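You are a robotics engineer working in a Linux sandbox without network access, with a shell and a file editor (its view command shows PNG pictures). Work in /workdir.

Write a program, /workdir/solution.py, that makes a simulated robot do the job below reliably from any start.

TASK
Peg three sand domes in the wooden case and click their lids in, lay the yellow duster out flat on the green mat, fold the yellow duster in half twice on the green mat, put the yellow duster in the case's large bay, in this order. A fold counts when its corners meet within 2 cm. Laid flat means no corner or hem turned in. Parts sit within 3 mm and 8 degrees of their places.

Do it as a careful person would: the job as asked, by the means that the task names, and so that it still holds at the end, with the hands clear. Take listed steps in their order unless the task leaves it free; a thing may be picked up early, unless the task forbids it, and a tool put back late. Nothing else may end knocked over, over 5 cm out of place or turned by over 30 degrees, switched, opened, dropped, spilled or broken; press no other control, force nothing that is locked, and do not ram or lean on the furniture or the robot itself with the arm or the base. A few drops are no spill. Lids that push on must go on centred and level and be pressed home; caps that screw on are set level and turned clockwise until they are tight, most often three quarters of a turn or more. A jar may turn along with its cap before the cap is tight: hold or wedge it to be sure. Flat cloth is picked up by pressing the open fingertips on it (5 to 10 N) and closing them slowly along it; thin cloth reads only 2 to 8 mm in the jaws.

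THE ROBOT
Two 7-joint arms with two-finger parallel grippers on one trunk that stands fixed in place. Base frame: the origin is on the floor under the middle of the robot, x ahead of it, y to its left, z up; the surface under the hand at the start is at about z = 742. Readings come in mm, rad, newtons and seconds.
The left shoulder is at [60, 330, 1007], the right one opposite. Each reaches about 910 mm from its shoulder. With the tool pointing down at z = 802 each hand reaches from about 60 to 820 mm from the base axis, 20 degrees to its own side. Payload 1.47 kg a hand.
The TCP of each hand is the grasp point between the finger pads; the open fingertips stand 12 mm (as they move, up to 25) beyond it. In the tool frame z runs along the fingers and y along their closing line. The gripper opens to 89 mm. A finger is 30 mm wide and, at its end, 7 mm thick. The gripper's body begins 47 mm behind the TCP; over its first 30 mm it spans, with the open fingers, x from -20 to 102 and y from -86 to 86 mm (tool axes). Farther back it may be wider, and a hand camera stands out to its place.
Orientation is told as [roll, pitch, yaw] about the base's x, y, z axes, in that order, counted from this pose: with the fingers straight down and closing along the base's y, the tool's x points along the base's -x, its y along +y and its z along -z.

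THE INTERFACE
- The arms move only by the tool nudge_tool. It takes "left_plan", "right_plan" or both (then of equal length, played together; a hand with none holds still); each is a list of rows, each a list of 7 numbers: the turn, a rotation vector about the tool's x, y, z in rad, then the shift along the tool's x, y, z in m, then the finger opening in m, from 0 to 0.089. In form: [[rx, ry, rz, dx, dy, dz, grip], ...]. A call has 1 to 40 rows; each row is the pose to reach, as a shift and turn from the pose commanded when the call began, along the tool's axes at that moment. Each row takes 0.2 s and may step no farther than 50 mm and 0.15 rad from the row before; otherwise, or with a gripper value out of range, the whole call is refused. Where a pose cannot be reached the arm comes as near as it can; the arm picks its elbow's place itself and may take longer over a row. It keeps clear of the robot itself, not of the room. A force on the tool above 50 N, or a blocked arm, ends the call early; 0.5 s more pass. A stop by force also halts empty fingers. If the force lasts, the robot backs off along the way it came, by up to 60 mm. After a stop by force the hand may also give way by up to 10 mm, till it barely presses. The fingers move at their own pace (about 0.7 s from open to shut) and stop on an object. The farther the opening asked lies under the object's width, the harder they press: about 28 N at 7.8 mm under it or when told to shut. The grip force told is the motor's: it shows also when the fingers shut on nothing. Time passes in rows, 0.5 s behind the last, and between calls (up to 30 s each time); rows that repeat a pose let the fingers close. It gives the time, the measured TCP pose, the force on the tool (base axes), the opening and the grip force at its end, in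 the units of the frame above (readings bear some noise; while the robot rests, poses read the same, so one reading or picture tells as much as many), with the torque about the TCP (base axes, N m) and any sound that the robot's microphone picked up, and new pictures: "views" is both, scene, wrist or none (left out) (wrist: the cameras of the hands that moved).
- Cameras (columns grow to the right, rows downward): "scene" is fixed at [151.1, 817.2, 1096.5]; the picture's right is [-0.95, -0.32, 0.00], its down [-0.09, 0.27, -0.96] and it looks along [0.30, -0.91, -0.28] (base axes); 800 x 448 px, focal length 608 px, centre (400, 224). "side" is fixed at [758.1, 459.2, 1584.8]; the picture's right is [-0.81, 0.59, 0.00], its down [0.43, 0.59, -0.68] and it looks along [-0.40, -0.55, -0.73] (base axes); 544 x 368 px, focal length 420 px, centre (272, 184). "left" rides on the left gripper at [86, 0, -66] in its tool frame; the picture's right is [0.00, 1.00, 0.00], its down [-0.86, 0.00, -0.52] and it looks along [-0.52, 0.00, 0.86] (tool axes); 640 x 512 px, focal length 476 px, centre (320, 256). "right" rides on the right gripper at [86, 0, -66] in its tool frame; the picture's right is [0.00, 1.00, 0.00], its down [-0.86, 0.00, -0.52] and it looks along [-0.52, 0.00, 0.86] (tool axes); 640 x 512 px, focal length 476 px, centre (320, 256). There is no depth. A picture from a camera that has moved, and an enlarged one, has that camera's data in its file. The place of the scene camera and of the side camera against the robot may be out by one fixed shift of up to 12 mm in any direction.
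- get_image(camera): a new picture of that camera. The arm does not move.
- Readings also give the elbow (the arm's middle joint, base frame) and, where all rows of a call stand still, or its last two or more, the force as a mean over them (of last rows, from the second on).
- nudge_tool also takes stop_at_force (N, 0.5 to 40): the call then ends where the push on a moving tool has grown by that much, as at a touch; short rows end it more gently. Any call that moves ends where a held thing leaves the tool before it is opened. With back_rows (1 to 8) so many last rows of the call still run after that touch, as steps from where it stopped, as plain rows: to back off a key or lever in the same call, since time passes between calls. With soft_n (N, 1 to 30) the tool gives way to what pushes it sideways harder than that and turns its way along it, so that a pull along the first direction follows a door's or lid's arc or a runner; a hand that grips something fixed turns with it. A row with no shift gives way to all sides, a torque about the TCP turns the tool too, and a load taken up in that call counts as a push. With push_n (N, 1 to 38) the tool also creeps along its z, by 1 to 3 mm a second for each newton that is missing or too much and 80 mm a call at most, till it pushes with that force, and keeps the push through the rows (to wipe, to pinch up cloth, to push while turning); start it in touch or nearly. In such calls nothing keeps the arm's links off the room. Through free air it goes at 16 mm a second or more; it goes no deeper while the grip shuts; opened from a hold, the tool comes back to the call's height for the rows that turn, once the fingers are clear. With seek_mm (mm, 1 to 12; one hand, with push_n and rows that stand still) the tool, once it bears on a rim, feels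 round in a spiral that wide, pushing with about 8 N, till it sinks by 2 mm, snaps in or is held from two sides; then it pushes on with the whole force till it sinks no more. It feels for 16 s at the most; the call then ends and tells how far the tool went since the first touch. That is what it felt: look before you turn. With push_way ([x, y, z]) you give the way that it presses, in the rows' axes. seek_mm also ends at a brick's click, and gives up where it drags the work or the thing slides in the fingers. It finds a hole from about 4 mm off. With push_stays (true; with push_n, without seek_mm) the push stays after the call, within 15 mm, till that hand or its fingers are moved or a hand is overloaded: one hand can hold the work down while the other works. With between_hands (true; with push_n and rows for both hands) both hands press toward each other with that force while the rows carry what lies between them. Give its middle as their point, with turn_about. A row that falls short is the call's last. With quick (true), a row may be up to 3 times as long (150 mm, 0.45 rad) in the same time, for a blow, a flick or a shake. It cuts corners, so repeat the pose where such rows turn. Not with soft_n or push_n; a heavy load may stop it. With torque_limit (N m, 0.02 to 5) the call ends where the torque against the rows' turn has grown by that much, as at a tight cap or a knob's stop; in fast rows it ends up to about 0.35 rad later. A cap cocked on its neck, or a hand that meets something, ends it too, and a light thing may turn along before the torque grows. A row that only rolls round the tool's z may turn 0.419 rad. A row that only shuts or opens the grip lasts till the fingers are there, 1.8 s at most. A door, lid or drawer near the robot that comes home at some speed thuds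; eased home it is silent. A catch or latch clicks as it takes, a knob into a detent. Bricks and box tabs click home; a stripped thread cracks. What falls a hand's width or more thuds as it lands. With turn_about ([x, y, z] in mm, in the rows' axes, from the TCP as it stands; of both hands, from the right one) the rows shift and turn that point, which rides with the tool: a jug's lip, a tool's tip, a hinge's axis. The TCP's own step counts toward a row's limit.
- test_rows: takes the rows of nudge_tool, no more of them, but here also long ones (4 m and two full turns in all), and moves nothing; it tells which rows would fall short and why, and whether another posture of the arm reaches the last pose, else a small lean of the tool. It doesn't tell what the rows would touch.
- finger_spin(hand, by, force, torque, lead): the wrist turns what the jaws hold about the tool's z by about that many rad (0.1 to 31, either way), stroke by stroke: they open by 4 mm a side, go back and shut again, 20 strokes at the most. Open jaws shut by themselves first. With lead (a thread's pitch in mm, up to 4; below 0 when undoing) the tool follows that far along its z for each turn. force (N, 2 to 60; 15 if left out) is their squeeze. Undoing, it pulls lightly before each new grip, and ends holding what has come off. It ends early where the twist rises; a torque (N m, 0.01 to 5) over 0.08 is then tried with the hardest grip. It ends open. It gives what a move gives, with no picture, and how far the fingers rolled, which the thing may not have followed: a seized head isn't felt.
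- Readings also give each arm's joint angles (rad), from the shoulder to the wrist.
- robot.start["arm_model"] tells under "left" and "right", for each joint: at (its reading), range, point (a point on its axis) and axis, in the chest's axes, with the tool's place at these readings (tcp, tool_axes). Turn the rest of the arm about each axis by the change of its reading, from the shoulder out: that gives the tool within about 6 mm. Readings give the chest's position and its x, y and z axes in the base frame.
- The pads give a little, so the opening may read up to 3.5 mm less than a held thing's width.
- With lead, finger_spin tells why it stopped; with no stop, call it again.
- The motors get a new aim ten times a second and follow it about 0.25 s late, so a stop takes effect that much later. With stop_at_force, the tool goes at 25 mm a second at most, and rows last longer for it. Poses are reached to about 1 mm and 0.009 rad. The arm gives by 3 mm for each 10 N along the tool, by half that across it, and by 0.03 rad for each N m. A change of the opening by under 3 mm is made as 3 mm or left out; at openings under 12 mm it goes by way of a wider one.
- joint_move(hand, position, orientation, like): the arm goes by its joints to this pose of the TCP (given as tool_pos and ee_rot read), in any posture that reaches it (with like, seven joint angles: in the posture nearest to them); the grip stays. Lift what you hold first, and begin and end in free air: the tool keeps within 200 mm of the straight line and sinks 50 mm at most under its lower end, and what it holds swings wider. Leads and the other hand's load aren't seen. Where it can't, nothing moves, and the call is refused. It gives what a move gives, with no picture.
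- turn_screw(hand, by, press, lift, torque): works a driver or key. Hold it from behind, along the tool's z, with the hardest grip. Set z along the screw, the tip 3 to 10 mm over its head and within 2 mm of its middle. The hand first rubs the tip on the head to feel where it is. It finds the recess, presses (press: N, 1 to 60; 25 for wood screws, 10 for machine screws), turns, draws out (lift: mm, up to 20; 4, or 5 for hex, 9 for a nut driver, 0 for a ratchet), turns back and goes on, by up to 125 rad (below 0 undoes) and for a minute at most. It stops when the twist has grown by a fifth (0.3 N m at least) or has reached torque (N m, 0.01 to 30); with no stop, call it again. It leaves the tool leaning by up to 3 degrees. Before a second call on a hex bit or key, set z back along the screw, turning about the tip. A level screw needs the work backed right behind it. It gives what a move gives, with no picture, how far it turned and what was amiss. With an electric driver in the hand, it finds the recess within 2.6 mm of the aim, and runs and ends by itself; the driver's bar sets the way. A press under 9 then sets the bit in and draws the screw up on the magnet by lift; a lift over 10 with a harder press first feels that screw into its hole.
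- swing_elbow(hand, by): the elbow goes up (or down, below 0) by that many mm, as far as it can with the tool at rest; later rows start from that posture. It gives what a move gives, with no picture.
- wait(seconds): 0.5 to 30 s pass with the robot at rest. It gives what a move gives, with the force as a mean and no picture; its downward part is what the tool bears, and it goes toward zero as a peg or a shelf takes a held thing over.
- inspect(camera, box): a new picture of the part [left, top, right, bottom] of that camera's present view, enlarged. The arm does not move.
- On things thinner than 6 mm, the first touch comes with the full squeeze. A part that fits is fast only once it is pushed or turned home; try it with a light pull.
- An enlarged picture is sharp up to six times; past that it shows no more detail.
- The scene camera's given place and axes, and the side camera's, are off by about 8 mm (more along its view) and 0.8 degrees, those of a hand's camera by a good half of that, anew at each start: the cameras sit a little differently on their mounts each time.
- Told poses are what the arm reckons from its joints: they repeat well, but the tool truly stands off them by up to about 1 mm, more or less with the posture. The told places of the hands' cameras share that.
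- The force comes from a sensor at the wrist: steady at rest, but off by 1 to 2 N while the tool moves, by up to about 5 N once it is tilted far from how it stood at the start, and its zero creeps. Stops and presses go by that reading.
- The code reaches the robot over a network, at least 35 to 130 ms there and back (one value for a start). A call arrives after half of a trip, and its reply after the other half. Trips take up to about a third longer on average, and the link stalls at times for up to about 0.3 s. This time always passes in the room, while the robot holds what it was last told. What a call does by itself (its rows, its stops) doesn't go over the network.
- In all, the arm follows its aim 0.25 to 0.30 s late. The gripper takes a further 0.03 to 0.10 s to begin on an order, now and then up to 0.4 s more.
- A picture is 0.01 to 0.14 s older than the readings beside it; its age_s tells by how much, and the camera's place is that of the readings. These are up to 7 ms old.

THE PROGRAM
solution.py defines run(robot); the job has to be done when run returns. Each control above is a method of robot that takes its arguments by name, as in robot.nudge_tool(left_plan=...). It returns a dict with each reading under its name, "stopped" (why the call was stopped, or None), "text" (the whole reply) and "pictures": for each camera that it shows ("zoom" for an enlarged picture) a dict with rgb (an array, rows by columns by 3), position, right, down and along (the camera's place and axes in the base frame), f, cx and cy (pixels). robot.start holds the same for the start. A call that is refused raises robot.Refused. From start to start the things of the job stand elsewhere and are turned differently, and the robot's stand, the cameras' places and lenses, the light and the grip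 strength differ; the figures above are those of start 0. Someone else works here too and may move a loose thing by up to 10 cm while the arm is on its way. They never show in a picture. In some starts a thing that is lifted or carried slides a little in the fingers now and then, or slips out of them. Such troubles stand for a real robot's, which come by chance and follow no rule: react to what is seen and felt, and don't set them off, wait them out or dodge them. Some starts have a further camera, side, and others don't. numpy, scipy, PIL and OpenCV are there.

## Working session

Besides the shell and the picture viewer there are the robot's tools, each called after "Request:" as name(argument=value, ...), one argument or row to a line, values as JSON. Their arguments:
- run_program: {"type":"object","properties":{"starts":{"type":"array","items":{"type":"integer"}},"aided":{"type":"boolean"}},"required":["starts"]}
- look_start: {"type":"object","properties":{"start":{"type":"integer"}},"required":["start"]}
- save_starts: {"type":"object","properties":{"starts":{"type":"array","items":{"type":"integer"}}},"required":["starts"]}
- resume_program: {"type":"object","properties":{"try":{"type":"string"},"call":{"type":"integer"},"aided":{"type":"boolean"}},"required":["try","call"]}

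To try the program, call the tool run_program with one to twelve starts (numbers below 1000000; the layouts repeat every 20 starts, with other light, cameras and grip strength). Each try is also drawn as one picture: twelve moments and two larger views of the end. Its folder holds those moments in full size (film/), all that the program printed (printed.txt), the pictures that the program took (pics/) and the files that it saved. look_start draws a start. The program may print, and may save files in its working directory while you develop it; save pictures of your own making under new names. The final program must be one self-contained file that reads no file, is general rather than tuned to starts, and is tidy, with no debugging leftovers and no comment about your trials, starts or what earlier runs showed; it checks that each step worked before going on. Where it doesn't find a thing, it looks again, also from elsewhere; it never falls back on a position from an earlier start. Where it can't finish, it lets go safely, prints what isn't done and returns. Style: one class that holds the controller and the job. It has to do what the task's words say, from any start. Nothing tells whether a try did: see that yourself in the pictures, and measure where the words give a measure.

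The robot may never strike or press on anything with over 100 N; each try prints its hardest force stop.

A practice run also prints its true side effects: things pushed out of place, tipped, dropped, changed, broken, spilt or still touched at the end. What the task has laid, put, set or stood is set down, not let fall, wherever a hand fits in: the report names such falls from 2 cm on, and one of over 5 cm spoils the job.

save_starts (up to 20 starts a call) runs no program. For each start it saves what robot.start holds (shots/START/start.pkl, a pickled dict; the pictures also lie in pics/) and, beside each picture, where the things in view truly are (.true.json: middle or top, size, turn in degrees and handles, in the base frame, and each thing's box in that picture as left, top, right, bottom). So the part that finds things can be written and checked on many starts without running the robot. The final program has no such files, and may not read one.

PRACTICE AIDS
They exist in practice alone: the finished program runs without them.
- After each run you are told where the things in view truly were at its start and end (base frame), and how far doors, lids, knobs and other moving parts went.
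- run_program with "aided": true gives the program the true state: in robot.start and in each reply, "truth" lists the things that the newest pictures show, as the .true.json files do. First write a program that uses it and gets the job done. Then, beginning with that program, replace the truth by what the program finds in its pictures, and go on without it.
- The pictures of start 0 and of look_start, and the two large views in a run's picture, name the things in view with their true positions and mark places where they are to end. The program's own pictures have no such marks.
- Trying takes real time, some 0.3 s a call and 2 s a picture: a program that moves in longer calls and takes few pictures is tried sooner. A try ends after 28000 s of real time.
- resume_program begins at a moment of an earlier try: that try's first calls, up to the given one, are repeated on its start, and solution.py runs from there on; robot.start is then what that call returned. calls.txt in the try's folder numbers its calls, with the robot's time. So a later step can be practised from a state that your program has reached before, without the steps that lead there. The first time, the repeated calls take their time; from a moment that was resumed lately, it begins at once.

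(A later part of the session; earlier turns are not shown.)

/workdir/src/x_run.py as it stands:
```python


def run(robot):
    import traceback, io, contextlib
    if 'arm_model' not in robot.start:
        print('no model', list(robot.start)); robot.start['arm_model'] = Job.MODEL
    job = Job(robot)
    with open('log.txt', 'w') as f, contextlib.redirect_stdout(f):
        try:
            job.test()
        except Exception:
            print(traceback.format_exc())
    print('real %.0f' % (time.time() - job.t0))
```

```bash
cd /workdir; cat tmp/e_fold_031.py; cat runs/031_start33/solution.py | grep -n "MODE = "; grep -v "PIC\|cost" runs/031_start33/log.txt | cut -c1-200 | head -60
```

```text
    # ------------------------------------------------------------------ the duster: folding and stowing

    @staticmethod
    def corner_of(outline, guess, onward, outward, within=(55, 55)):
        """The corner of an outline near guess that points these two ways; None if it has none there."""
        points = (outline - guess) @ np.stack([onward, outward], 1)
        points = points[(abs(points) < within).all(1)]
        if len(points) < 15:
            return None
        back = points[points.sum(1).argmax()] - points
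        edges = [points[(back[:, 1 - k] > 2) & (back[:, 1 - k] < 32) & (back[:, k] < 9), k] for k in (0, 1)]
        return guess + np.percentile(edges[0], 80) * onward + np.percentile(edges[1], 80) * outward if min(map(len, edges)) > 3 else None

    def outline_seen(self, hand, name=None):
        """Where a hand's camera sees the duster border on the mat, taking it to lie flat."""
        pic = self.picture(hand, name)
        mask = self.duster_mask(pic)
        if mask is None:
            return np.zeros((0, 2))
        red, _, _ = self.tints(pic)
        beside_mat = cv2.dilate(((red < 0.15) & (mask == 0)).astype(np.uint8), np.ones((9, 9), np.uint8))
        pixels = np.concatenate(cv2.findContours(mask, cv2.RETR_EXTERNAL, cv2.CHAIN_APPROX_NONE)[0])[:, 0]
        pixels = pixels[(pixels > 1).all(1) & (pixels < np.array(mask.shape[::-1]) - 2).all(1) & (beside_mat[pixels[:, 1], pixels[:, 0]] > 0)]
        return on_plane(pic, pixels, TABLE + 2)[:, :2]

    def hem_of(self, square, way, layers):
        """The side of the duster that faces this way, and the spots where the hands take it. Loose corners are
        pinched from beside, which leaves no flap along the hem to turn under; a crease is pinched from its end."""
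        k = int(np.argmax((square.corners + np.roll(square.corners, -1, 0)) @ way))
        ends = np.roll(square.corners, -k, 0)[:2]
        inward = perp(unit(ends[1] - ends[0]))
        hem = SimpleNamespace(inward=inward, across=perp(inward), length=square.sides[1 - k % 2::2].mean(), corners={}, spots={}, yaws={}, layers=layers)
        hem.across = hem.across * np.sign(hem.across @ [-1, 1])
        opening, gap, cant = self.mode['scoop'][layers]
        for h, end, s in zip(HANDS, sorted(ends, key=lambda end: -end @ hem.across), (1, -1)):
            corner = self.corner_of(square.line, end, -inward, s * hem.across)
            hem.corners[h] = corner = end if corner is None else corner
            into, along, inset = (-s * hem.across, inward, 16) if layers == 1 or s > 0 else (inward, hem.across, 22)
            hem.spots[h] = self.spot(corner + along * inset + into * (opening / 2 - gap), bearing(along), into, opening, cant=cant, anchored=True, spread=True)
            easy = self.easy_yaw(h, corner)
            hem.yaws[h] = easy + wrap(bearing(along) - easy)
        return hem

    @staticmethod
    def pose_at(tip, attitude, opening=0):
        """The pose, or array of poses, with the fingertips' lowest edge at tip."""
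        axes = axes_of(attitude)
        return SimpleNamespace(place=tip - axes[..., 2] * tip_length(opening) + UP * 15 * abs(axes[..., 2, :1]), attitude=attitude)

    def stance(self, tips, yaws, cants, weights=(1, 1)):
        """The most upright attitudes in which both hands pass through these fingertip places clear of each other and
        the room, and what they cost. A hand may lean along its pads, and across them by one of its cants."""
        choices = []
        for h, weight in zip(HANDS, weights):
            attitudes = np.array([(yaws[h], *(lean * heading(yaws[h]) + cant)) for lean, cant in itertools.product(np.arange(-16, 17) * 0.05, cants[h])])
            poses = self.pose_at(np.tile(tips[h], (len(attitudes), 1)), np.repeat(attitudes, len(tips[h]), 0))
            lack = self.misfit(h, poses.place, poses.attitude).reshape(len(attitudes), -1).max(1)
            balls = self.arm(h, poses.place, poses.attitude).balls.reshape(len(attitudes), len(tips[h]), -1, 3)
            cost = weight * (attitudes[:, 1:] ** 2).sum(1) + lack / 15
            best = np.argsort(cost)[:50]
            choices.append((attitudes[best], cost[best], balls[best]))
        (left, left_cost, a), (right, right_cost, b) = choices
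        gap = (norm(a[:, None, :, :, None] - b[None, :, :, None]) - RADII[:, None] - RADII).min((2, 3, 4))
        cost = left_cost[:, None] + right_cost + np.maximum(12 - gap, 0) / 20
        i, k = np.unravel_index(cost.argmin(), cost.shape)
        return SimpleNamespace(cost=cost[i, k], gap=gap[i, k], tips=tips, attitudes={'left': left[i], 'right': right[k]})

    def plan_legs(self, hem, route, origin, inward):
        """The stances for a route that lays a hem down with its left corner at origin. For a hand that holds so far
        from the hem, the route gives legs of fingertip places: how far inward from origin, and how high."""
        turn = wrap(bearing(inward) - bearing(hem.inward))
        frame = np.r_[origin, bearing(inward)]
        held = {h: local(spot.shut, np.r_[hem.corners['left'], bearing(hem.inward)]) for h, spot in hem.spots.items()}
        legs = {h: [np.array([at(placed([u, held[h][1]], frame), z) for u, z in leg]) for leg in route(held[h][0])] for h in HANDS}
        yaws = {h: hem.yaws[h] + turn for h in HANDS}
        count = len(legs['left'])
        return [self.stance({h: legs[h][k] for h in HANDS}, yaws,
                            {h: np.outer([0, 0.15, -0.15, 0.3, -0.3, 0.5, -0.5] if k < count - 1 else [0], perp(heading(yaws[h]))) for h in HANDS})
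                for k in range(count)]

    def take_hem(self, hem, legs):
        """Pinches all layers of a hem up with both hands, standing so that they can follow these legs."""
        spots = hem.spots
        taking = self.stance({h: np.array([at(spot.xy, TABLE), at(spot.shut, TABLE + 25)]) for h, spot in spots.items()}, hem.yaws,
                             {h: [spot.inward * spot.cant] for h, spot in spots.items()}, (20 if hem.layers > 1 else 3, 3))
        self.log('PLAN', *map(self.brief, [taking] + legs), sep='\n    ')  #dbg
        if max(stance.cost for stance in [taking] + legs) > 3:
            raise Trouble('the duster is out of reach')
        ways = {h: [self.pose_at(taking.tips[h][0], taking.attitudes[h], spots[h].opening)]
                   + [self.pose_at(leg.tips[h][-1], leg.attitudes[h]) for leg in legs] for h in HANDS}
        if self.mode['film']: self.true_corners('before')  #dbg
        self.pinch(spots, ways, tries=1)
        if self.mode['film']: self.true_corners('pinched'); [self.zoom(h, self.fingertip(h), 45, 'pinched') for h in HANDS]  #dbg
        for h, spot in spots.items():
            lying = local(self.outline_seen(h, 'lifted'), np.r_[hem.corners[h], bearing(spot.inward)])
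            self.log('behind', h, np.round(lying[abs(lying[:, 1]) < 40, 0].min(initial=99)))  #dbg
            if hem.layers > 1 and ((lying[:, 0] < 8) & (abs(lying[:, 1]) < 40)).sum() > 30:
                self.log('LAYER LEFT')  #dbg

    def carry(self, leg, **options):
        self.play({h: [(place, leg.attitudes[h], None) for place in self.pose_at(leg.tips[h], leg.attitudes[h]).place] for h in HANDS}, **options)
        if not all(self.holds(h) for h in HANDS):
            raise Trouble('the duster slipped')

    def fold(self, square, origin, inward, layers):
        """Hangs the duster by one hem, lays its lower half out from origin on and brings that hem back over it,
        aiming at the corners that the hands see there."""
        hem = self.hem_of(square, -inward, layers)
        half, breadth = hem.length / 2, norm(hem.corners['left'] - hem.corners['right'])
        across = perp(inward) * np.sign(perp(inward) @ hem.across)

        hang = TABLE + hem.length - self.mode['shelf'][layers]

        def route(held):
            arm = half - held
            return [[(-10, hang - 120), (-75, hang + 12)], [(-75, hang + 2), (20, hang - 16), (80, hang - 32)],
                    [(145, hang - 75), (half + 30, TABLE + arm - 35), (half - 0.25 * arm, TABLE + 0.65 * arm)], [(held + 45, TABLE + 48)],
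                    [(held + 4, TABLE + 24), (held, TABLE + 10 + 4 * layers)]]

        legs = self.plan_legs(hem, route, origin, inward)
        self.take_hem(hem, legs)
        for attempt in range(4):
            for leg, hold in zip(legs, (3, 0, 0, 1)):
                self.carry(leg, step=30, hold=hold)
                if self.mode['film'] and leg is not legs[3]: self.true_corners('leg'); self.peek(at(origin + inward * 40 - across * breadth / 2, TABLE + 100), 200, 'leg')  #dbg
            left = self.corner_of(self.outline_seen('left', 'corner'), origin + inward * 40, -inward, across, (100, 30))
            right = self.corner_of(self.outline_seen('right', 'corner'), origin + inward * 40 - across * breadth, -inward, -across, (100, 30))
            self.log('corners', np.round(origin), round(breadth), left, right)  #dbg
            if self.mode['film']: self.true_corners('look')  #dbg
            if left is None or right is None:
                dragged = -40
            else:
                dragged = ((left + right) / 2 - origin) @ inward
                if abs(norm(left - right) - breadth) < 14 and abs((left - right) @ inward) < 20 and dragged < 35:
                    break
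            self.log('RELAY', round(dragged))  #dbg
            hang -= dragged / 4.5
            legs = self.plan_legs(hem, route, origin, inward)
        else:
            raise Trouble('the lower corners do not lie out')
        across = unit(left - right)
        inward = perp(across) * np.sign(perp(across) @ inward)
        self.carry(self.plan_legs(hem, lambda held: route(held)[-1:], left if layers > 1 else (left + right + across * breadth) / 2, inward)[0], step=14, hold=1)
        self.say('end', HANDS)  #dbg
        if self.mode['film']: self.true_corners('end')  #dbg
        self.release(hem.spots, -inward)

    def stow(self, square):
        """Hangs the folded duster by its near hems and lays it in the bay from the far wall on."""
        inward = heading(self.case[2])
        hem = self.hem_of(square, -inward, 4)
        origin = placed([BAY_OFFSET - hem.length / 2, norm(hem.corners['left'] - hem.corners['right']) / 2], self.case)

        def route(held):
            hang = CASE_FLOOR + hem.length - held
            return [[(hem.length - 20, hang + 55)], [(hem.length + 5, hang + 20), (hem.length - 35, hang - 10)],
                    [(held + 45, hang - 60), (held + 6, CASE_FLOOR + 34), (held, CASE_FLOOR + 20)]]

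        legs = self.plan_legs(hem, route, origin, inward)
        self.take_hem(hem, legs)
        self.play({h: [(self.place[h] + at(hem.inward * u, z), None, None) for u, z in ((15, 60), (60, hem.length + 10))] for h in HANDS}, step=25)
        if self.mode['film']: self.true_corners('up'); self.peek(self.fingertip('left') - UP * 80, 110, 'up')  #dbg
        for leg, step in zip(legs, (25, 15, 15)):
            self.carry(leg, step=step, hold=2)
            if self.mode['film']: self.true_corners('leg'); self.peek(at(self.case[:2] + [40, 0], TABLE + 60), 130, 'leg')  #dbg
        self.say('end', HANDS)  #dbg
        self.release(hem.spots, -inward)
1889:    MODE = dict(film=True, tuck=5, scoop={1: (40, -10, 0.0), 2: (38, 5, 0.07), 4: (44, 5, 0.11)}, rise=3, shelf={1: 50, 2: 50}, behind=8, over=2)
 125.9   TRUE corners [[688, -514, 743], [376, -509, 746], [376, -180, 748], [687, -178, 744]] open 1.0 top 751.0 dist [312, 329, 311, 336, 457, 454]
 125.9 SHAPE flat area 103607 ('sides', [314.0, 333.0, 312.0, 330.0], 'wavy', 3, 'blunt', [0.0, 3.0, 2.0, 4.0], 'skew', 7)
 125.9
    PLAN
 125.9   TRUE before [[688, -514, 1], [376, -509, 4], [376, -180, 6], [687, -178, 2]]
 132.8 press l [405.9, -191.5, 769.7] o[-1.58, -0.0, -0.2] F[-1.5, 1.3, 7.3] w40.2 ff1.3 | r [658.0, -194.7, 769.3] o[-1.58, 0.0, 0.15] F[-2.2, -1.1, 8.2] w39.9 ff1.1
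 135.8 shut l [424.2, -191.7, 770.2] o[-1.58, 0.01, -0.2] F[-0.9, -0.5, 4.6] w2.4 ff23.9 | r [638.9, -194.7, 770.0] o[-1.58, 0.0, 0.15] F[0.2, 0.2, 4.2] w2.4 ff24.2
 136.9 lifted l [424.1, -189.8, 792.1] o[-1.58, 0.0, -0.2] F[-0.5, -0.2, 0.0] w2.4 ff24.2 | r [637.6, -194.7, 792.4] o[-1.58, -0.0, 0.15] F[-0.9, -0.1, 0.3] w2.4 ff23.4
 136.9   TRUE pinched [[692, -508, 1], [376, -507, 1], [421, -180, 7], [646, -178, 11]]
 136.9 behind left 39.0
 136.9 behind right 49.0
 141.5   TRUE leg [[684, -144, 19], [376, -116, 12], [411, -86, 279], [635, -87, 280]]
 144.5   TRUE leg [[687, -222, 1], [378, -204, 1], [416, -243, 233], [635, -243, 236]]
 148.4   TRUE leg [[688, -229, 7], [375, -213, 1], [417, -293, 82], [636, -290, 87]]
 151.0 corners [ 365. -175.] 313 [ 371.57509583 -213.61400863] [ 687.91345504 -228.39090907]
 151.0   TRUE look [[688, -229, 7], [375, -213, 1], [413, -222, 32], [636, -222, 34]]
 151.0 RELAY 46
 156.3   TRUE leg [[673, -121, 8], [390, -124, 1], [408, -84, 270], [635, -87, 270]]
 159.2   TRUE leg [[688, -197, 2], [378, -188, 1], [418, -242, 223], [635, -243, 225]]
 163.1   TRUE leg [[689, -210, 8], [375, -198, 1], [417, -292, 82], [636, -289, 87]]
 165.0 corners [ 365. -175.] 313 [ 372.77469404 -198.90641271] [ 689.15466451 -209.74249461]
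 165.0   TRUE look [[689, -210, 8], [375, -198, 1], [413, -222, 32], [636, -222, 34]]
 167.6 end l [424.3, -211.1, 784.2] o[-1.61, -0.01, -0.25] F[-0.8, -0.3, 0.4] w2.4 ff23.7 | r [637.4, -224.7, 781.8] o[-1.61, 0.0, 0.1] F[-0.6, 0.1, 0.2] w2.4 ff23.9
 167.6   TRUE end [[690, -209, 4], [375, -199, 1], [419, -205, 2], [650, -211, 3]]
 171.9   TRUE open [[686, -209, 2], [366, -205, 0], [376, -205, 1], [683, -209, 4]]
 178.3   TRUE corners [[685, -209, 745], [369, -201, 743], [378, -202, 745], [682, -209, 746]] open 0.51 top 754.0 dist [316, 9, 304, 3, 307, 313]
 178.3 SHAPE fold1 area 52912 ('sides', [317.0, 166.0, 317.0, 167.0], 'wavy', 3, 'blunt', [1.0, 1.0, 2.0, 2.0], 'skew', 3)
 178.3 GAPS fold1 [[156, -4, 3], [-160, 4, 1], [-150, 3, 3], [154, -4, 4]] near [3.0, 9.0, 9.0, 3.0] max 316
 178.3
    PLAN
 178.3   TRUE before [[685, -209, 3], [369, -201, 1], [378, -202, 3], [682, -209, 4]]
 185.0 press l [384.9, -213.1, 767.9] o[-6.31, 0.0, -0.07] F[-1.8, 3.3, 8.2] w38.8 ff1.9 | r [377.4, -345.8, 768.4] o[-4.74, 0.06, 0.05] F[-3.0, 0.9, 8.5] w38.8 ff2.2
 192.8 shut l [385.4, -231.5, 768.6] o[-6.31, 0.0, -0.08] F[0.0, 0.9, 4.0] w7.3 ff1.5 | r [395.0, -346.1, 770.2] o[-4.74, 0.06, 0.05] F[-0.7, 0.8, 1.0] w7.3 ff3.0
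 194.4 shut l [385.0, -231.1, 769.7] o[-6.31, 0.0, -0.08] F[-0.1, -1.0, 0.6] w4.5 ff24.2 | r [396.1, -345.8, 774.7] o[-4.74, 0.07, 0.05] F[-0.2, 2.2, 3.5] w2.4 ff24.2
 195.5 lifted l [385.3, -230.8, 794.0] o[-6.31, 0.0, -0.08] F[-0.1, -0.9, -0.1] w4.5 ff23.8 | r [394.5, -346.2, 797.8] o[-4.74, 0.07, 0.05] F[-0.5, 1.1, 0.0] w2.1 ff23.4
 195.5   TRUE pinched [[681, -210, 3], [373, -230, 24], [378, -230, 34], [678, -211, 4]]
 195.5 behind left 32.0
 195.5 behind right 23.0
 200.2   TRUE leg [[367, -93, 26], [319, -181, 276], [323, -183, 286], [369, -95, 34]]
 203.2   TRUE leg [[466, -88, 1], [473, -181, 231], [477, -180, 242], [485, -89, 1]]
 206.2   TRUE leg [[468, -88, 1], [517, -180, 89], [520, -179, 100], [481, -85, 1]]
 208.1 corners [ 405. -150.] 167 None None
 208.1   TRUE look [[468, -88, 1], [454, -180, 46], [459, -181, 56], [481, -85, 1]]
 208.1 RELAY -40
 212.3   TRUE leg [[370, -106, 31], [318, -180, 284], [322, -181, 294], [373, -114, 35]]
 215.2   TRUE leg [[474, -91, 1], [473, -181, 239], [477, -180, 250], [488, -90, 3]]
 218.2   TRUE leg [[479, -91, 1], [518, -180, 89], [520, -180, 101], [488, -87, 1]]
 220.1 corners [ 405. -150.] 167 None None
 220.1   TRUE look [[479, -91, 1], [455, -180, 45], [459, -181, 56], [488, -87, 1]]
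 220.1 RELAY -40
 224.5   TRUE leg [[375, -101, 41], [318, -180, 292], [322, -181, 303], [375, -100, 47]]
 227.4   TRUE leg [[503, -88, 5], [474, -181, 248], [478, -180, 259], [517, -85, 8]]
 230.6   TRUE leg [[501, -87, 1], [518, -180, 89], [520, -179, 101], [514, -82, 1]]
 232.5 corners [ 405. -150.] 167 None None
 232.5   TRUE look [[501, -87, 1], [455, -180, 45], [459, -181, 56], [514, -82, 1]]
 232.5 RELAY -40
 237.1   TRUE leg [[350, -111, 48], [319, -180, 301], [322, -181, 312], [351, -111, 53]]
 240.1   TRUE leg [[524, -89, 11], [474, -181, 257], [478, -180, 268], [526, -85, 16]]
 243.3   TRUE leg [[520, -83, 1], [519, -180, 89], [521, -179, 100], [536, -76, 1]]
 245.2 corners [ 405. -150.] 167 None None
```

```bash
cd /workdir; cp src/e_fold.py tmp/e_fold_038.py; diff tmp/e_fold_031.py tmp/e_fold_033.py | head -80; cat tools/mock.py; cat tools/build.sh
```

```text
28,29c28,29
<         """The side of the duster that faces this way, and the spots where the hands take it. Loose corners are
<         pinched from beside, which leaves no flap along the hem to turn under; a crease is pinched from its end."""
---
>         """The side of the duster that faces this way, and the spots where the hands take it. A loose hem is pinched
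>         from beside, which leaves no flap along it to turn under; the last crease is pinched along its length."""
33,34c33,34
<         hem = SimpleNamespace(inward=inward, across=perp(inward), length=square.sides[1 - k % 2::2].mean(), corners={}, spots={}, yaws={}, layers=layers)
<         hem.across = hem.across * np.sign(hem.across @ [-1, 1])
---
>         hem = SimpleNamespace(inward=inward, across=perp(inward) * np.sign(perp(inward) @ [-1, 1]), layers=layers,
>                               length=square.sides[1 - k % 2::2].mean(), corners={}, spots={}, yaws={})
39c39
<             into, along, inset = (-s * hem.across, inward, 16) if layers == 1 or s > 0 else (inward, hem.across, 22)
---
>             into, along, inset = (-s * hem.across, inward, 16) if layers < 4 else (inward, -s * hem.across, 24)
42c42,43
<             hem.yaws[h] = easy + wrap(bearing(along) - easy)
---
>             hem.yaws[h] = easy + wrap(bearing(along) - easy, np.pi if (h, layers) == ('right', 2) else 2 * np.pi)
>         hem.breadth = norm(hem.corners['left'] - hem.corners['right'])
72d72
<         turn = wrap(bearing(inward) - bearing(hem.inward))
76,80c76,79
<         yaws = {h: hem.yaws[h] + turn for h in HANDS}
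<         count = len(legs['left'])
<         return [self.stance({h: legs[h][k] for h in HANDS}, yaws,
<                             {h: np.outer([0, 0.15, -0.15, 0.3, -0.3, 0.5, -0.5] if k < count - 1 else [0], perp(heading(yaws[h]))) for h in HANDS})
<                 for k in range(count)]
---
>         yaws = {h: hem.yaws[h] + wrap(bearing(inward) - bearing(hem.inward)) for h in HANDS}
>         cants = {h: np.outer([0, 0.08, -0.08, 0.15, -0.15, 0.3, -0.3, 0.5, -0.5], perp(heading(yaws[h]))) for h in HANDS}
>         return [self.stance(dict(zip(HANDS, tips)), yaws, cants, (1, 1) if tips[0][-1, 2] > TABLE + 35 else (4, 4))
>                 for tips in zip(*legs.values())]
105a105,125
>     def lower_hem(self, hem, origin, inward):
>         """Where the hands see the hem lie that they are to meet: its left corner, and the way inward from it.
>         None if it does not lie out straight."""
>         across = perp(inward) * np.sign(perp(inward) @ hem.across)
>         outline = self.outline_seen('left', 'corner')
>         left = self.corner_of(outline, origin + inward * 40, -inward, across, (100, 30 if hem.layers == 1 else 70))
>         if left is None:
>             return None
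>         if hem.layers == 1:
>             right = self.corner_of(self.outline_seen('right', 'corner'), origin + inward * 40 - across * hem.breadth, -inward, -across, (100, 30))
>             if right is None or abs(norm(left - right) - hem.breadth) > 14:
>                 return None
>             along, left = unit(left - right), (left + right + unit(left - right) * hem.breadth) / 2
>         else:
>             aside, off = (left - outline) @ across, abs((left - outline) @ inward)
>             edge = outline[(aside > 8) & (aside < 120) & (off < 6 + 0.35 * aside)]
>             if len(edge) < 20 or np.ptp(edge @ across) < 50:
>                 return None
>             along = cv2.fitLine(edge.astype(np.float32), cv2.DIST_L1, 0, 0.01, 0.01)[:2, 0].astype(float)
>         return left, perp(along) * np.sign(perp(along) @ inward)
> 
110,113c130
<         half, breadth = hem.length / 2, norm(hem.corners['left'] - hem.corners['right'])
<         across = perp(inward) * np.sign(perp(inward) @ hem.across)
< 
<         hang = TABLE + hem.length - self.mode['shelf'][layers]
---
>         half, asked, first = hem.length / 2, (origin, inward), 0
116,119c133,136
<             arm = half - held
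<             return [[(-10, hang - 120), (-75, hang + 12)], [(-75, hang + 2), (20, hang - 16), (80, hang - 32)],
<                     [(145, hang - 75), (half + 30, TABLE + arm - 35), (half - 0.25 * arm, TABLE + 0.65 * arm)], [(held + 45, TABLE + 48)],
<                     [(held + 4, TABLE + 24), (held, TABLE + 10 + 4 * layers)]]
---
>             hang, arm = TABLE + hem.length - held - self.mode['shelf'][layers], half - held
>             return [[(-40, hang - 120), (-105, hang + 12)], [(-105, hang + 2), (-10, hang - 16), (50, hang - 32), (115, hang - 75)],
>                     [(half + 10, TABLE + arm - 30), (half - 0.35 * arm, TABLE + 0.72 * arm)], [(held + 30, TABLE + 72)],
>                     [(held + 4, TABLE + 44)], [(held, TABLE + 12 + 4 * layers)]]
123,124c140,141
<         for attempt in range(4):
<             for leg, hold in zip(legs, (3, 0, 0, 1)):
---
>         for attempt in range(6):
>             for leg, hold in list(zip(legs, (3, 0, 0, 1)))[first:]:
126,129c143,145
import sys,pickle,copy,time; sys.path[:0]=['/workdir','/workdir/tools']
from solution import *; from kin import Kin
class Mock:
    class Refused(Exception): pass
    def __init__(s,k):
        s.start=pickle.load(open(f'/workdir/shots/{k}/start.pkl','rb')); s.start['truth']=json.load(open(f'/workdir/shots/{k}/pics/000_scene.true.json'))['things']
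        s.r=copy.copy(s.start); s.job=None; s.worst=0; s.gap=1e9
        s.P={h:np.array(s.r[h+'_tool_pos']) for h in HANDS}; s.R={h:Rotation.from_euler('xyz',s.r[h+'_ee_rot']).as_matrix()@DOWN for h in HANDS}
        s.K={h:Kin(s.start,h) for h in HANDS}; s.q={h:np.array(s.r[h+'_joint angles']) for h in HANDS}; s.marg=1e9
    def out(s):
        s.r=copy.copy(s.r)
        for h in HANDS:
            s.r[h+'_tool_pos']=s.P[h].round(1).tolist(); s.r[h+'_ee_rot']=Rotation.from_matrix(s.R[h]@DOWN).as_euler('xyz').tolist()
            s.r[h+'_joint angles']=s.q[h]; s.r[h+'_elbow']=s.K[h].fk(s.q[h])[2][3]
        s.r['text']=''; return s.r
    def nudge_tool(s,left_plan=None,right_plan=None,**kw):
        tr={}
        for h,pl in zip(HANDS,(left_plan,right_plan)):
            if pl is None: continue
            pl=np.array(pl); assert 1<=len(pl)<=40
            k=3 if kw.get('quick') else 1
            assert norm(np.diff(np.r_[[[0,0,0]],pl[:,3:6]],axis=0)).max()<=0.05*k
            Rs=Rotation.from_rotvec(np.r_[[[0,0,0]],pl[:,:3]]); assert (Rs[:-1].inv()*Rs[1:]).magnitude().max()<=0.15*k
            assert 0<=pl[:,6].min() and pl[:,6].max()<=0.089
            Ps=s.P[h]+pl[:,3:6]@s.R[h].T*1000; Ms=s.R[h]@Rs[1:].as_matrix()
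            y=s.job.attitude[h][0]; os=[]
            for M in Ms: os.append(attitude_of(M,y)); y=os[-1][0]
            m=s.job.misfit(h,Ps,np.array(os))
            if m.max()>12:
                i=m.argmax(); a=s.job.arm(h,Ps[i:i+1],np.array(os[i:i+1])); print('   MISFIT',h,round(m.max()),Ps[i].round(),os[i].round(2),'span',a.span.round(),'bend',a.bend.round(2),'roll',a.roll.round(2),'wall',s.job.wall_shortfall(h,a).round(),kw)
            w=(1e9,); lim=(1e9,)
            for P,M,o in zip(Ps,Ms,os):
                s.q[h]=s.K[h].ik(s.q[h],P,M,n=3); J=s.K[h].fk(s.q[h])[2]
                w=min(w,(J[3,1]-s.job.wall,P.round().tolist(),o.round(1).tolist(),s.q[h].round(2).tolist()))
                lim=min(lim,(min((s.q[h]-s.K[h].rng[:,0]).min(),(s.K[h].rng[:,1]-s.q[h]).min()),P.round().tolist(),s.q[h].round(2).tolist()))
            if h=='right':
                s.marg=min(s.marg,w[0])
                if w[0]<146: print('   WALL',round(w[0]),*w[1:])
            if lim[0]<0.03: print('   LIMIT',h,*lim[1:])
            tr[h]=[SimpleNamespace(place=p,attitude=o) for p,o in zip(Ps,os)]
            s.P[h],s.R[h]=Ps[-1],Ms[-1]; g=pl[-1,6]*1000
            s.r[h+'_width']=max(g,4); s.r[h+'_finger_force']=20 if g<1.6 else 0
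        n=len(next(iter(tr.values())))
        for h in HANDS: tr.setdefault(h,[SimpleNamespace(place=s.P[h],attitude=s.job.attitude[h])]*n)
        g=[s.job.arms_gap(a,b) for a,b in zip(tr['left'],tr['right'])]
        if min(g)<-5: i=int(np.argmin(g)); print('   GAP',round(min(g)),tr['left'][i].place.round(),tr['right'][i].place.round(),kw)
        s.r['t']+=0.2*n+0.5
        return s.out()
    def joint_move(s,hand,position,orientation,like):
        s.P[hand]=np.array(position); s.R[hand]=Rotation.from_euler('xyz',orientation).as_matrix()@DOWN; s.q[hand]=s.K[hand].near(np.array(like),s.P[hand],s.R[hand]); return s.out()
    def get_image(s,camera):
        if camera=='scene': return s.start
        R=s.R[camera]; p=dict(position=s.P[camera]+R@CAMERA,right=R[:,1],down=R@[-.856,0,-.517],along=R@[-.517,0,.856],f=476,cx=320,cy=256)
        im=np.full((512,640,3),(70,110,90),np.uint8); poly=s.polys.pop(0) if len(s.polys)>1 else s.polys[0]
        cv2.fillPoly(im,[(project(p,np.c_[poly,np.full(len(poly),744)])*8).astype(np.int32)],(200,160,45),cv2.LINE_AA,3); p['rgb']=im
        return {'pictures':{camera:p}}
def rect(c,a,l,w): return np.array([c+heading(a)*i*l/2+perp(heading(a))*k*w/2 for i,k in((1,1),(-1,1),(-1,-1),(1,-1))])
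if __name__=='__main__':
  import os; os.chdir('/workdir/tmp')
  for k in map(int,sys.argv[1:]):
    m=Mock(k); j=Job(m); m.job=j; j.say=lambda *a:None; j.keep=lambda *a:None; j.cloth_truth=lambda:None
    c=j.thing('wooden case')['centre']; j.mock=1; x0=max(c[0]-166,330+0.5*max(0,c[1]-70)); yl=c[1]-170; d=np.array(j.thing('yellow duster')['centre'][:2]); o=np.array([x0,yl])
    dr=-perp(heading(2.45))
    m.polys=[d+np.array([[-130,0],[-30,-60],[90,-50],[130,10],[0,60]]), o+np.array([[80,-70],[40,-180],[290,-390],[150,-100]]),
      o+np.array([[5,10],[5,-400],[100,-380],[270,-170]]), o+np.array([[280,-20],[250,0],[10,0],[10,-325],[250,-325],[320,-250]]),
      *[o+np.array([[310,0],[15,0],[0,-15],[0,-325],[310,-325]])+[x,0] for x in (0,75,0)], o+np.array([[280,-20],[250,0],[10,0],[10,-325],[250,-325],[320,-250]]), rect(o+[160,-165],0,316,334),
      rect(o+[130,-130],2.8,320,160), rect(o+[60,-75]+heading(-.25)*75,-.25,160,160)]
    print('=====',k,c); j.case=np.r_[c[:2],0.]; j.mat=j.case[:2]-[191,660]; j.wall=j.mat[1]-30; j.near_x=x0; j.left_y=yl; j.zoom=lambda *a:None; j.gaps=lambda *a:None; j.picture0=j.picture; j.picture=lambda h,*a:None if a and a[0]=='hang' else j.picture0(h,*a); j.mode=dict(force=8,force2=8,tuck=5,ridge=os.environ.get('R','across'),opening=40,least2=1.8,open2=40,parts=12, film=False, rounds=11, b1=4, b2=3, inset=24, stow=40, out=4, cant=0.08, anchored=True); j.posture('left',*j.rest_pose('left')[:2]); j.posture('right',*j.rest_pose('right')[:2]); t=time.time(); j.cloth_test(); print('cpu',time.time()-t,'margin',m.marg)
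#!/bin/bash
# build.sh experiment-file
cd /workdir/src; cat a_head.py a_solid.py b_job.py b_motion.py c_vision.py c_fit.py $(ls d_*.py 2>/dev/null) $(ls e_*.py) z_debug.py y_state.py $1 x_run.py > ../solution.py; python3 -c "import ast;ast.parse(open('/workdir/solution.py').read())"
```

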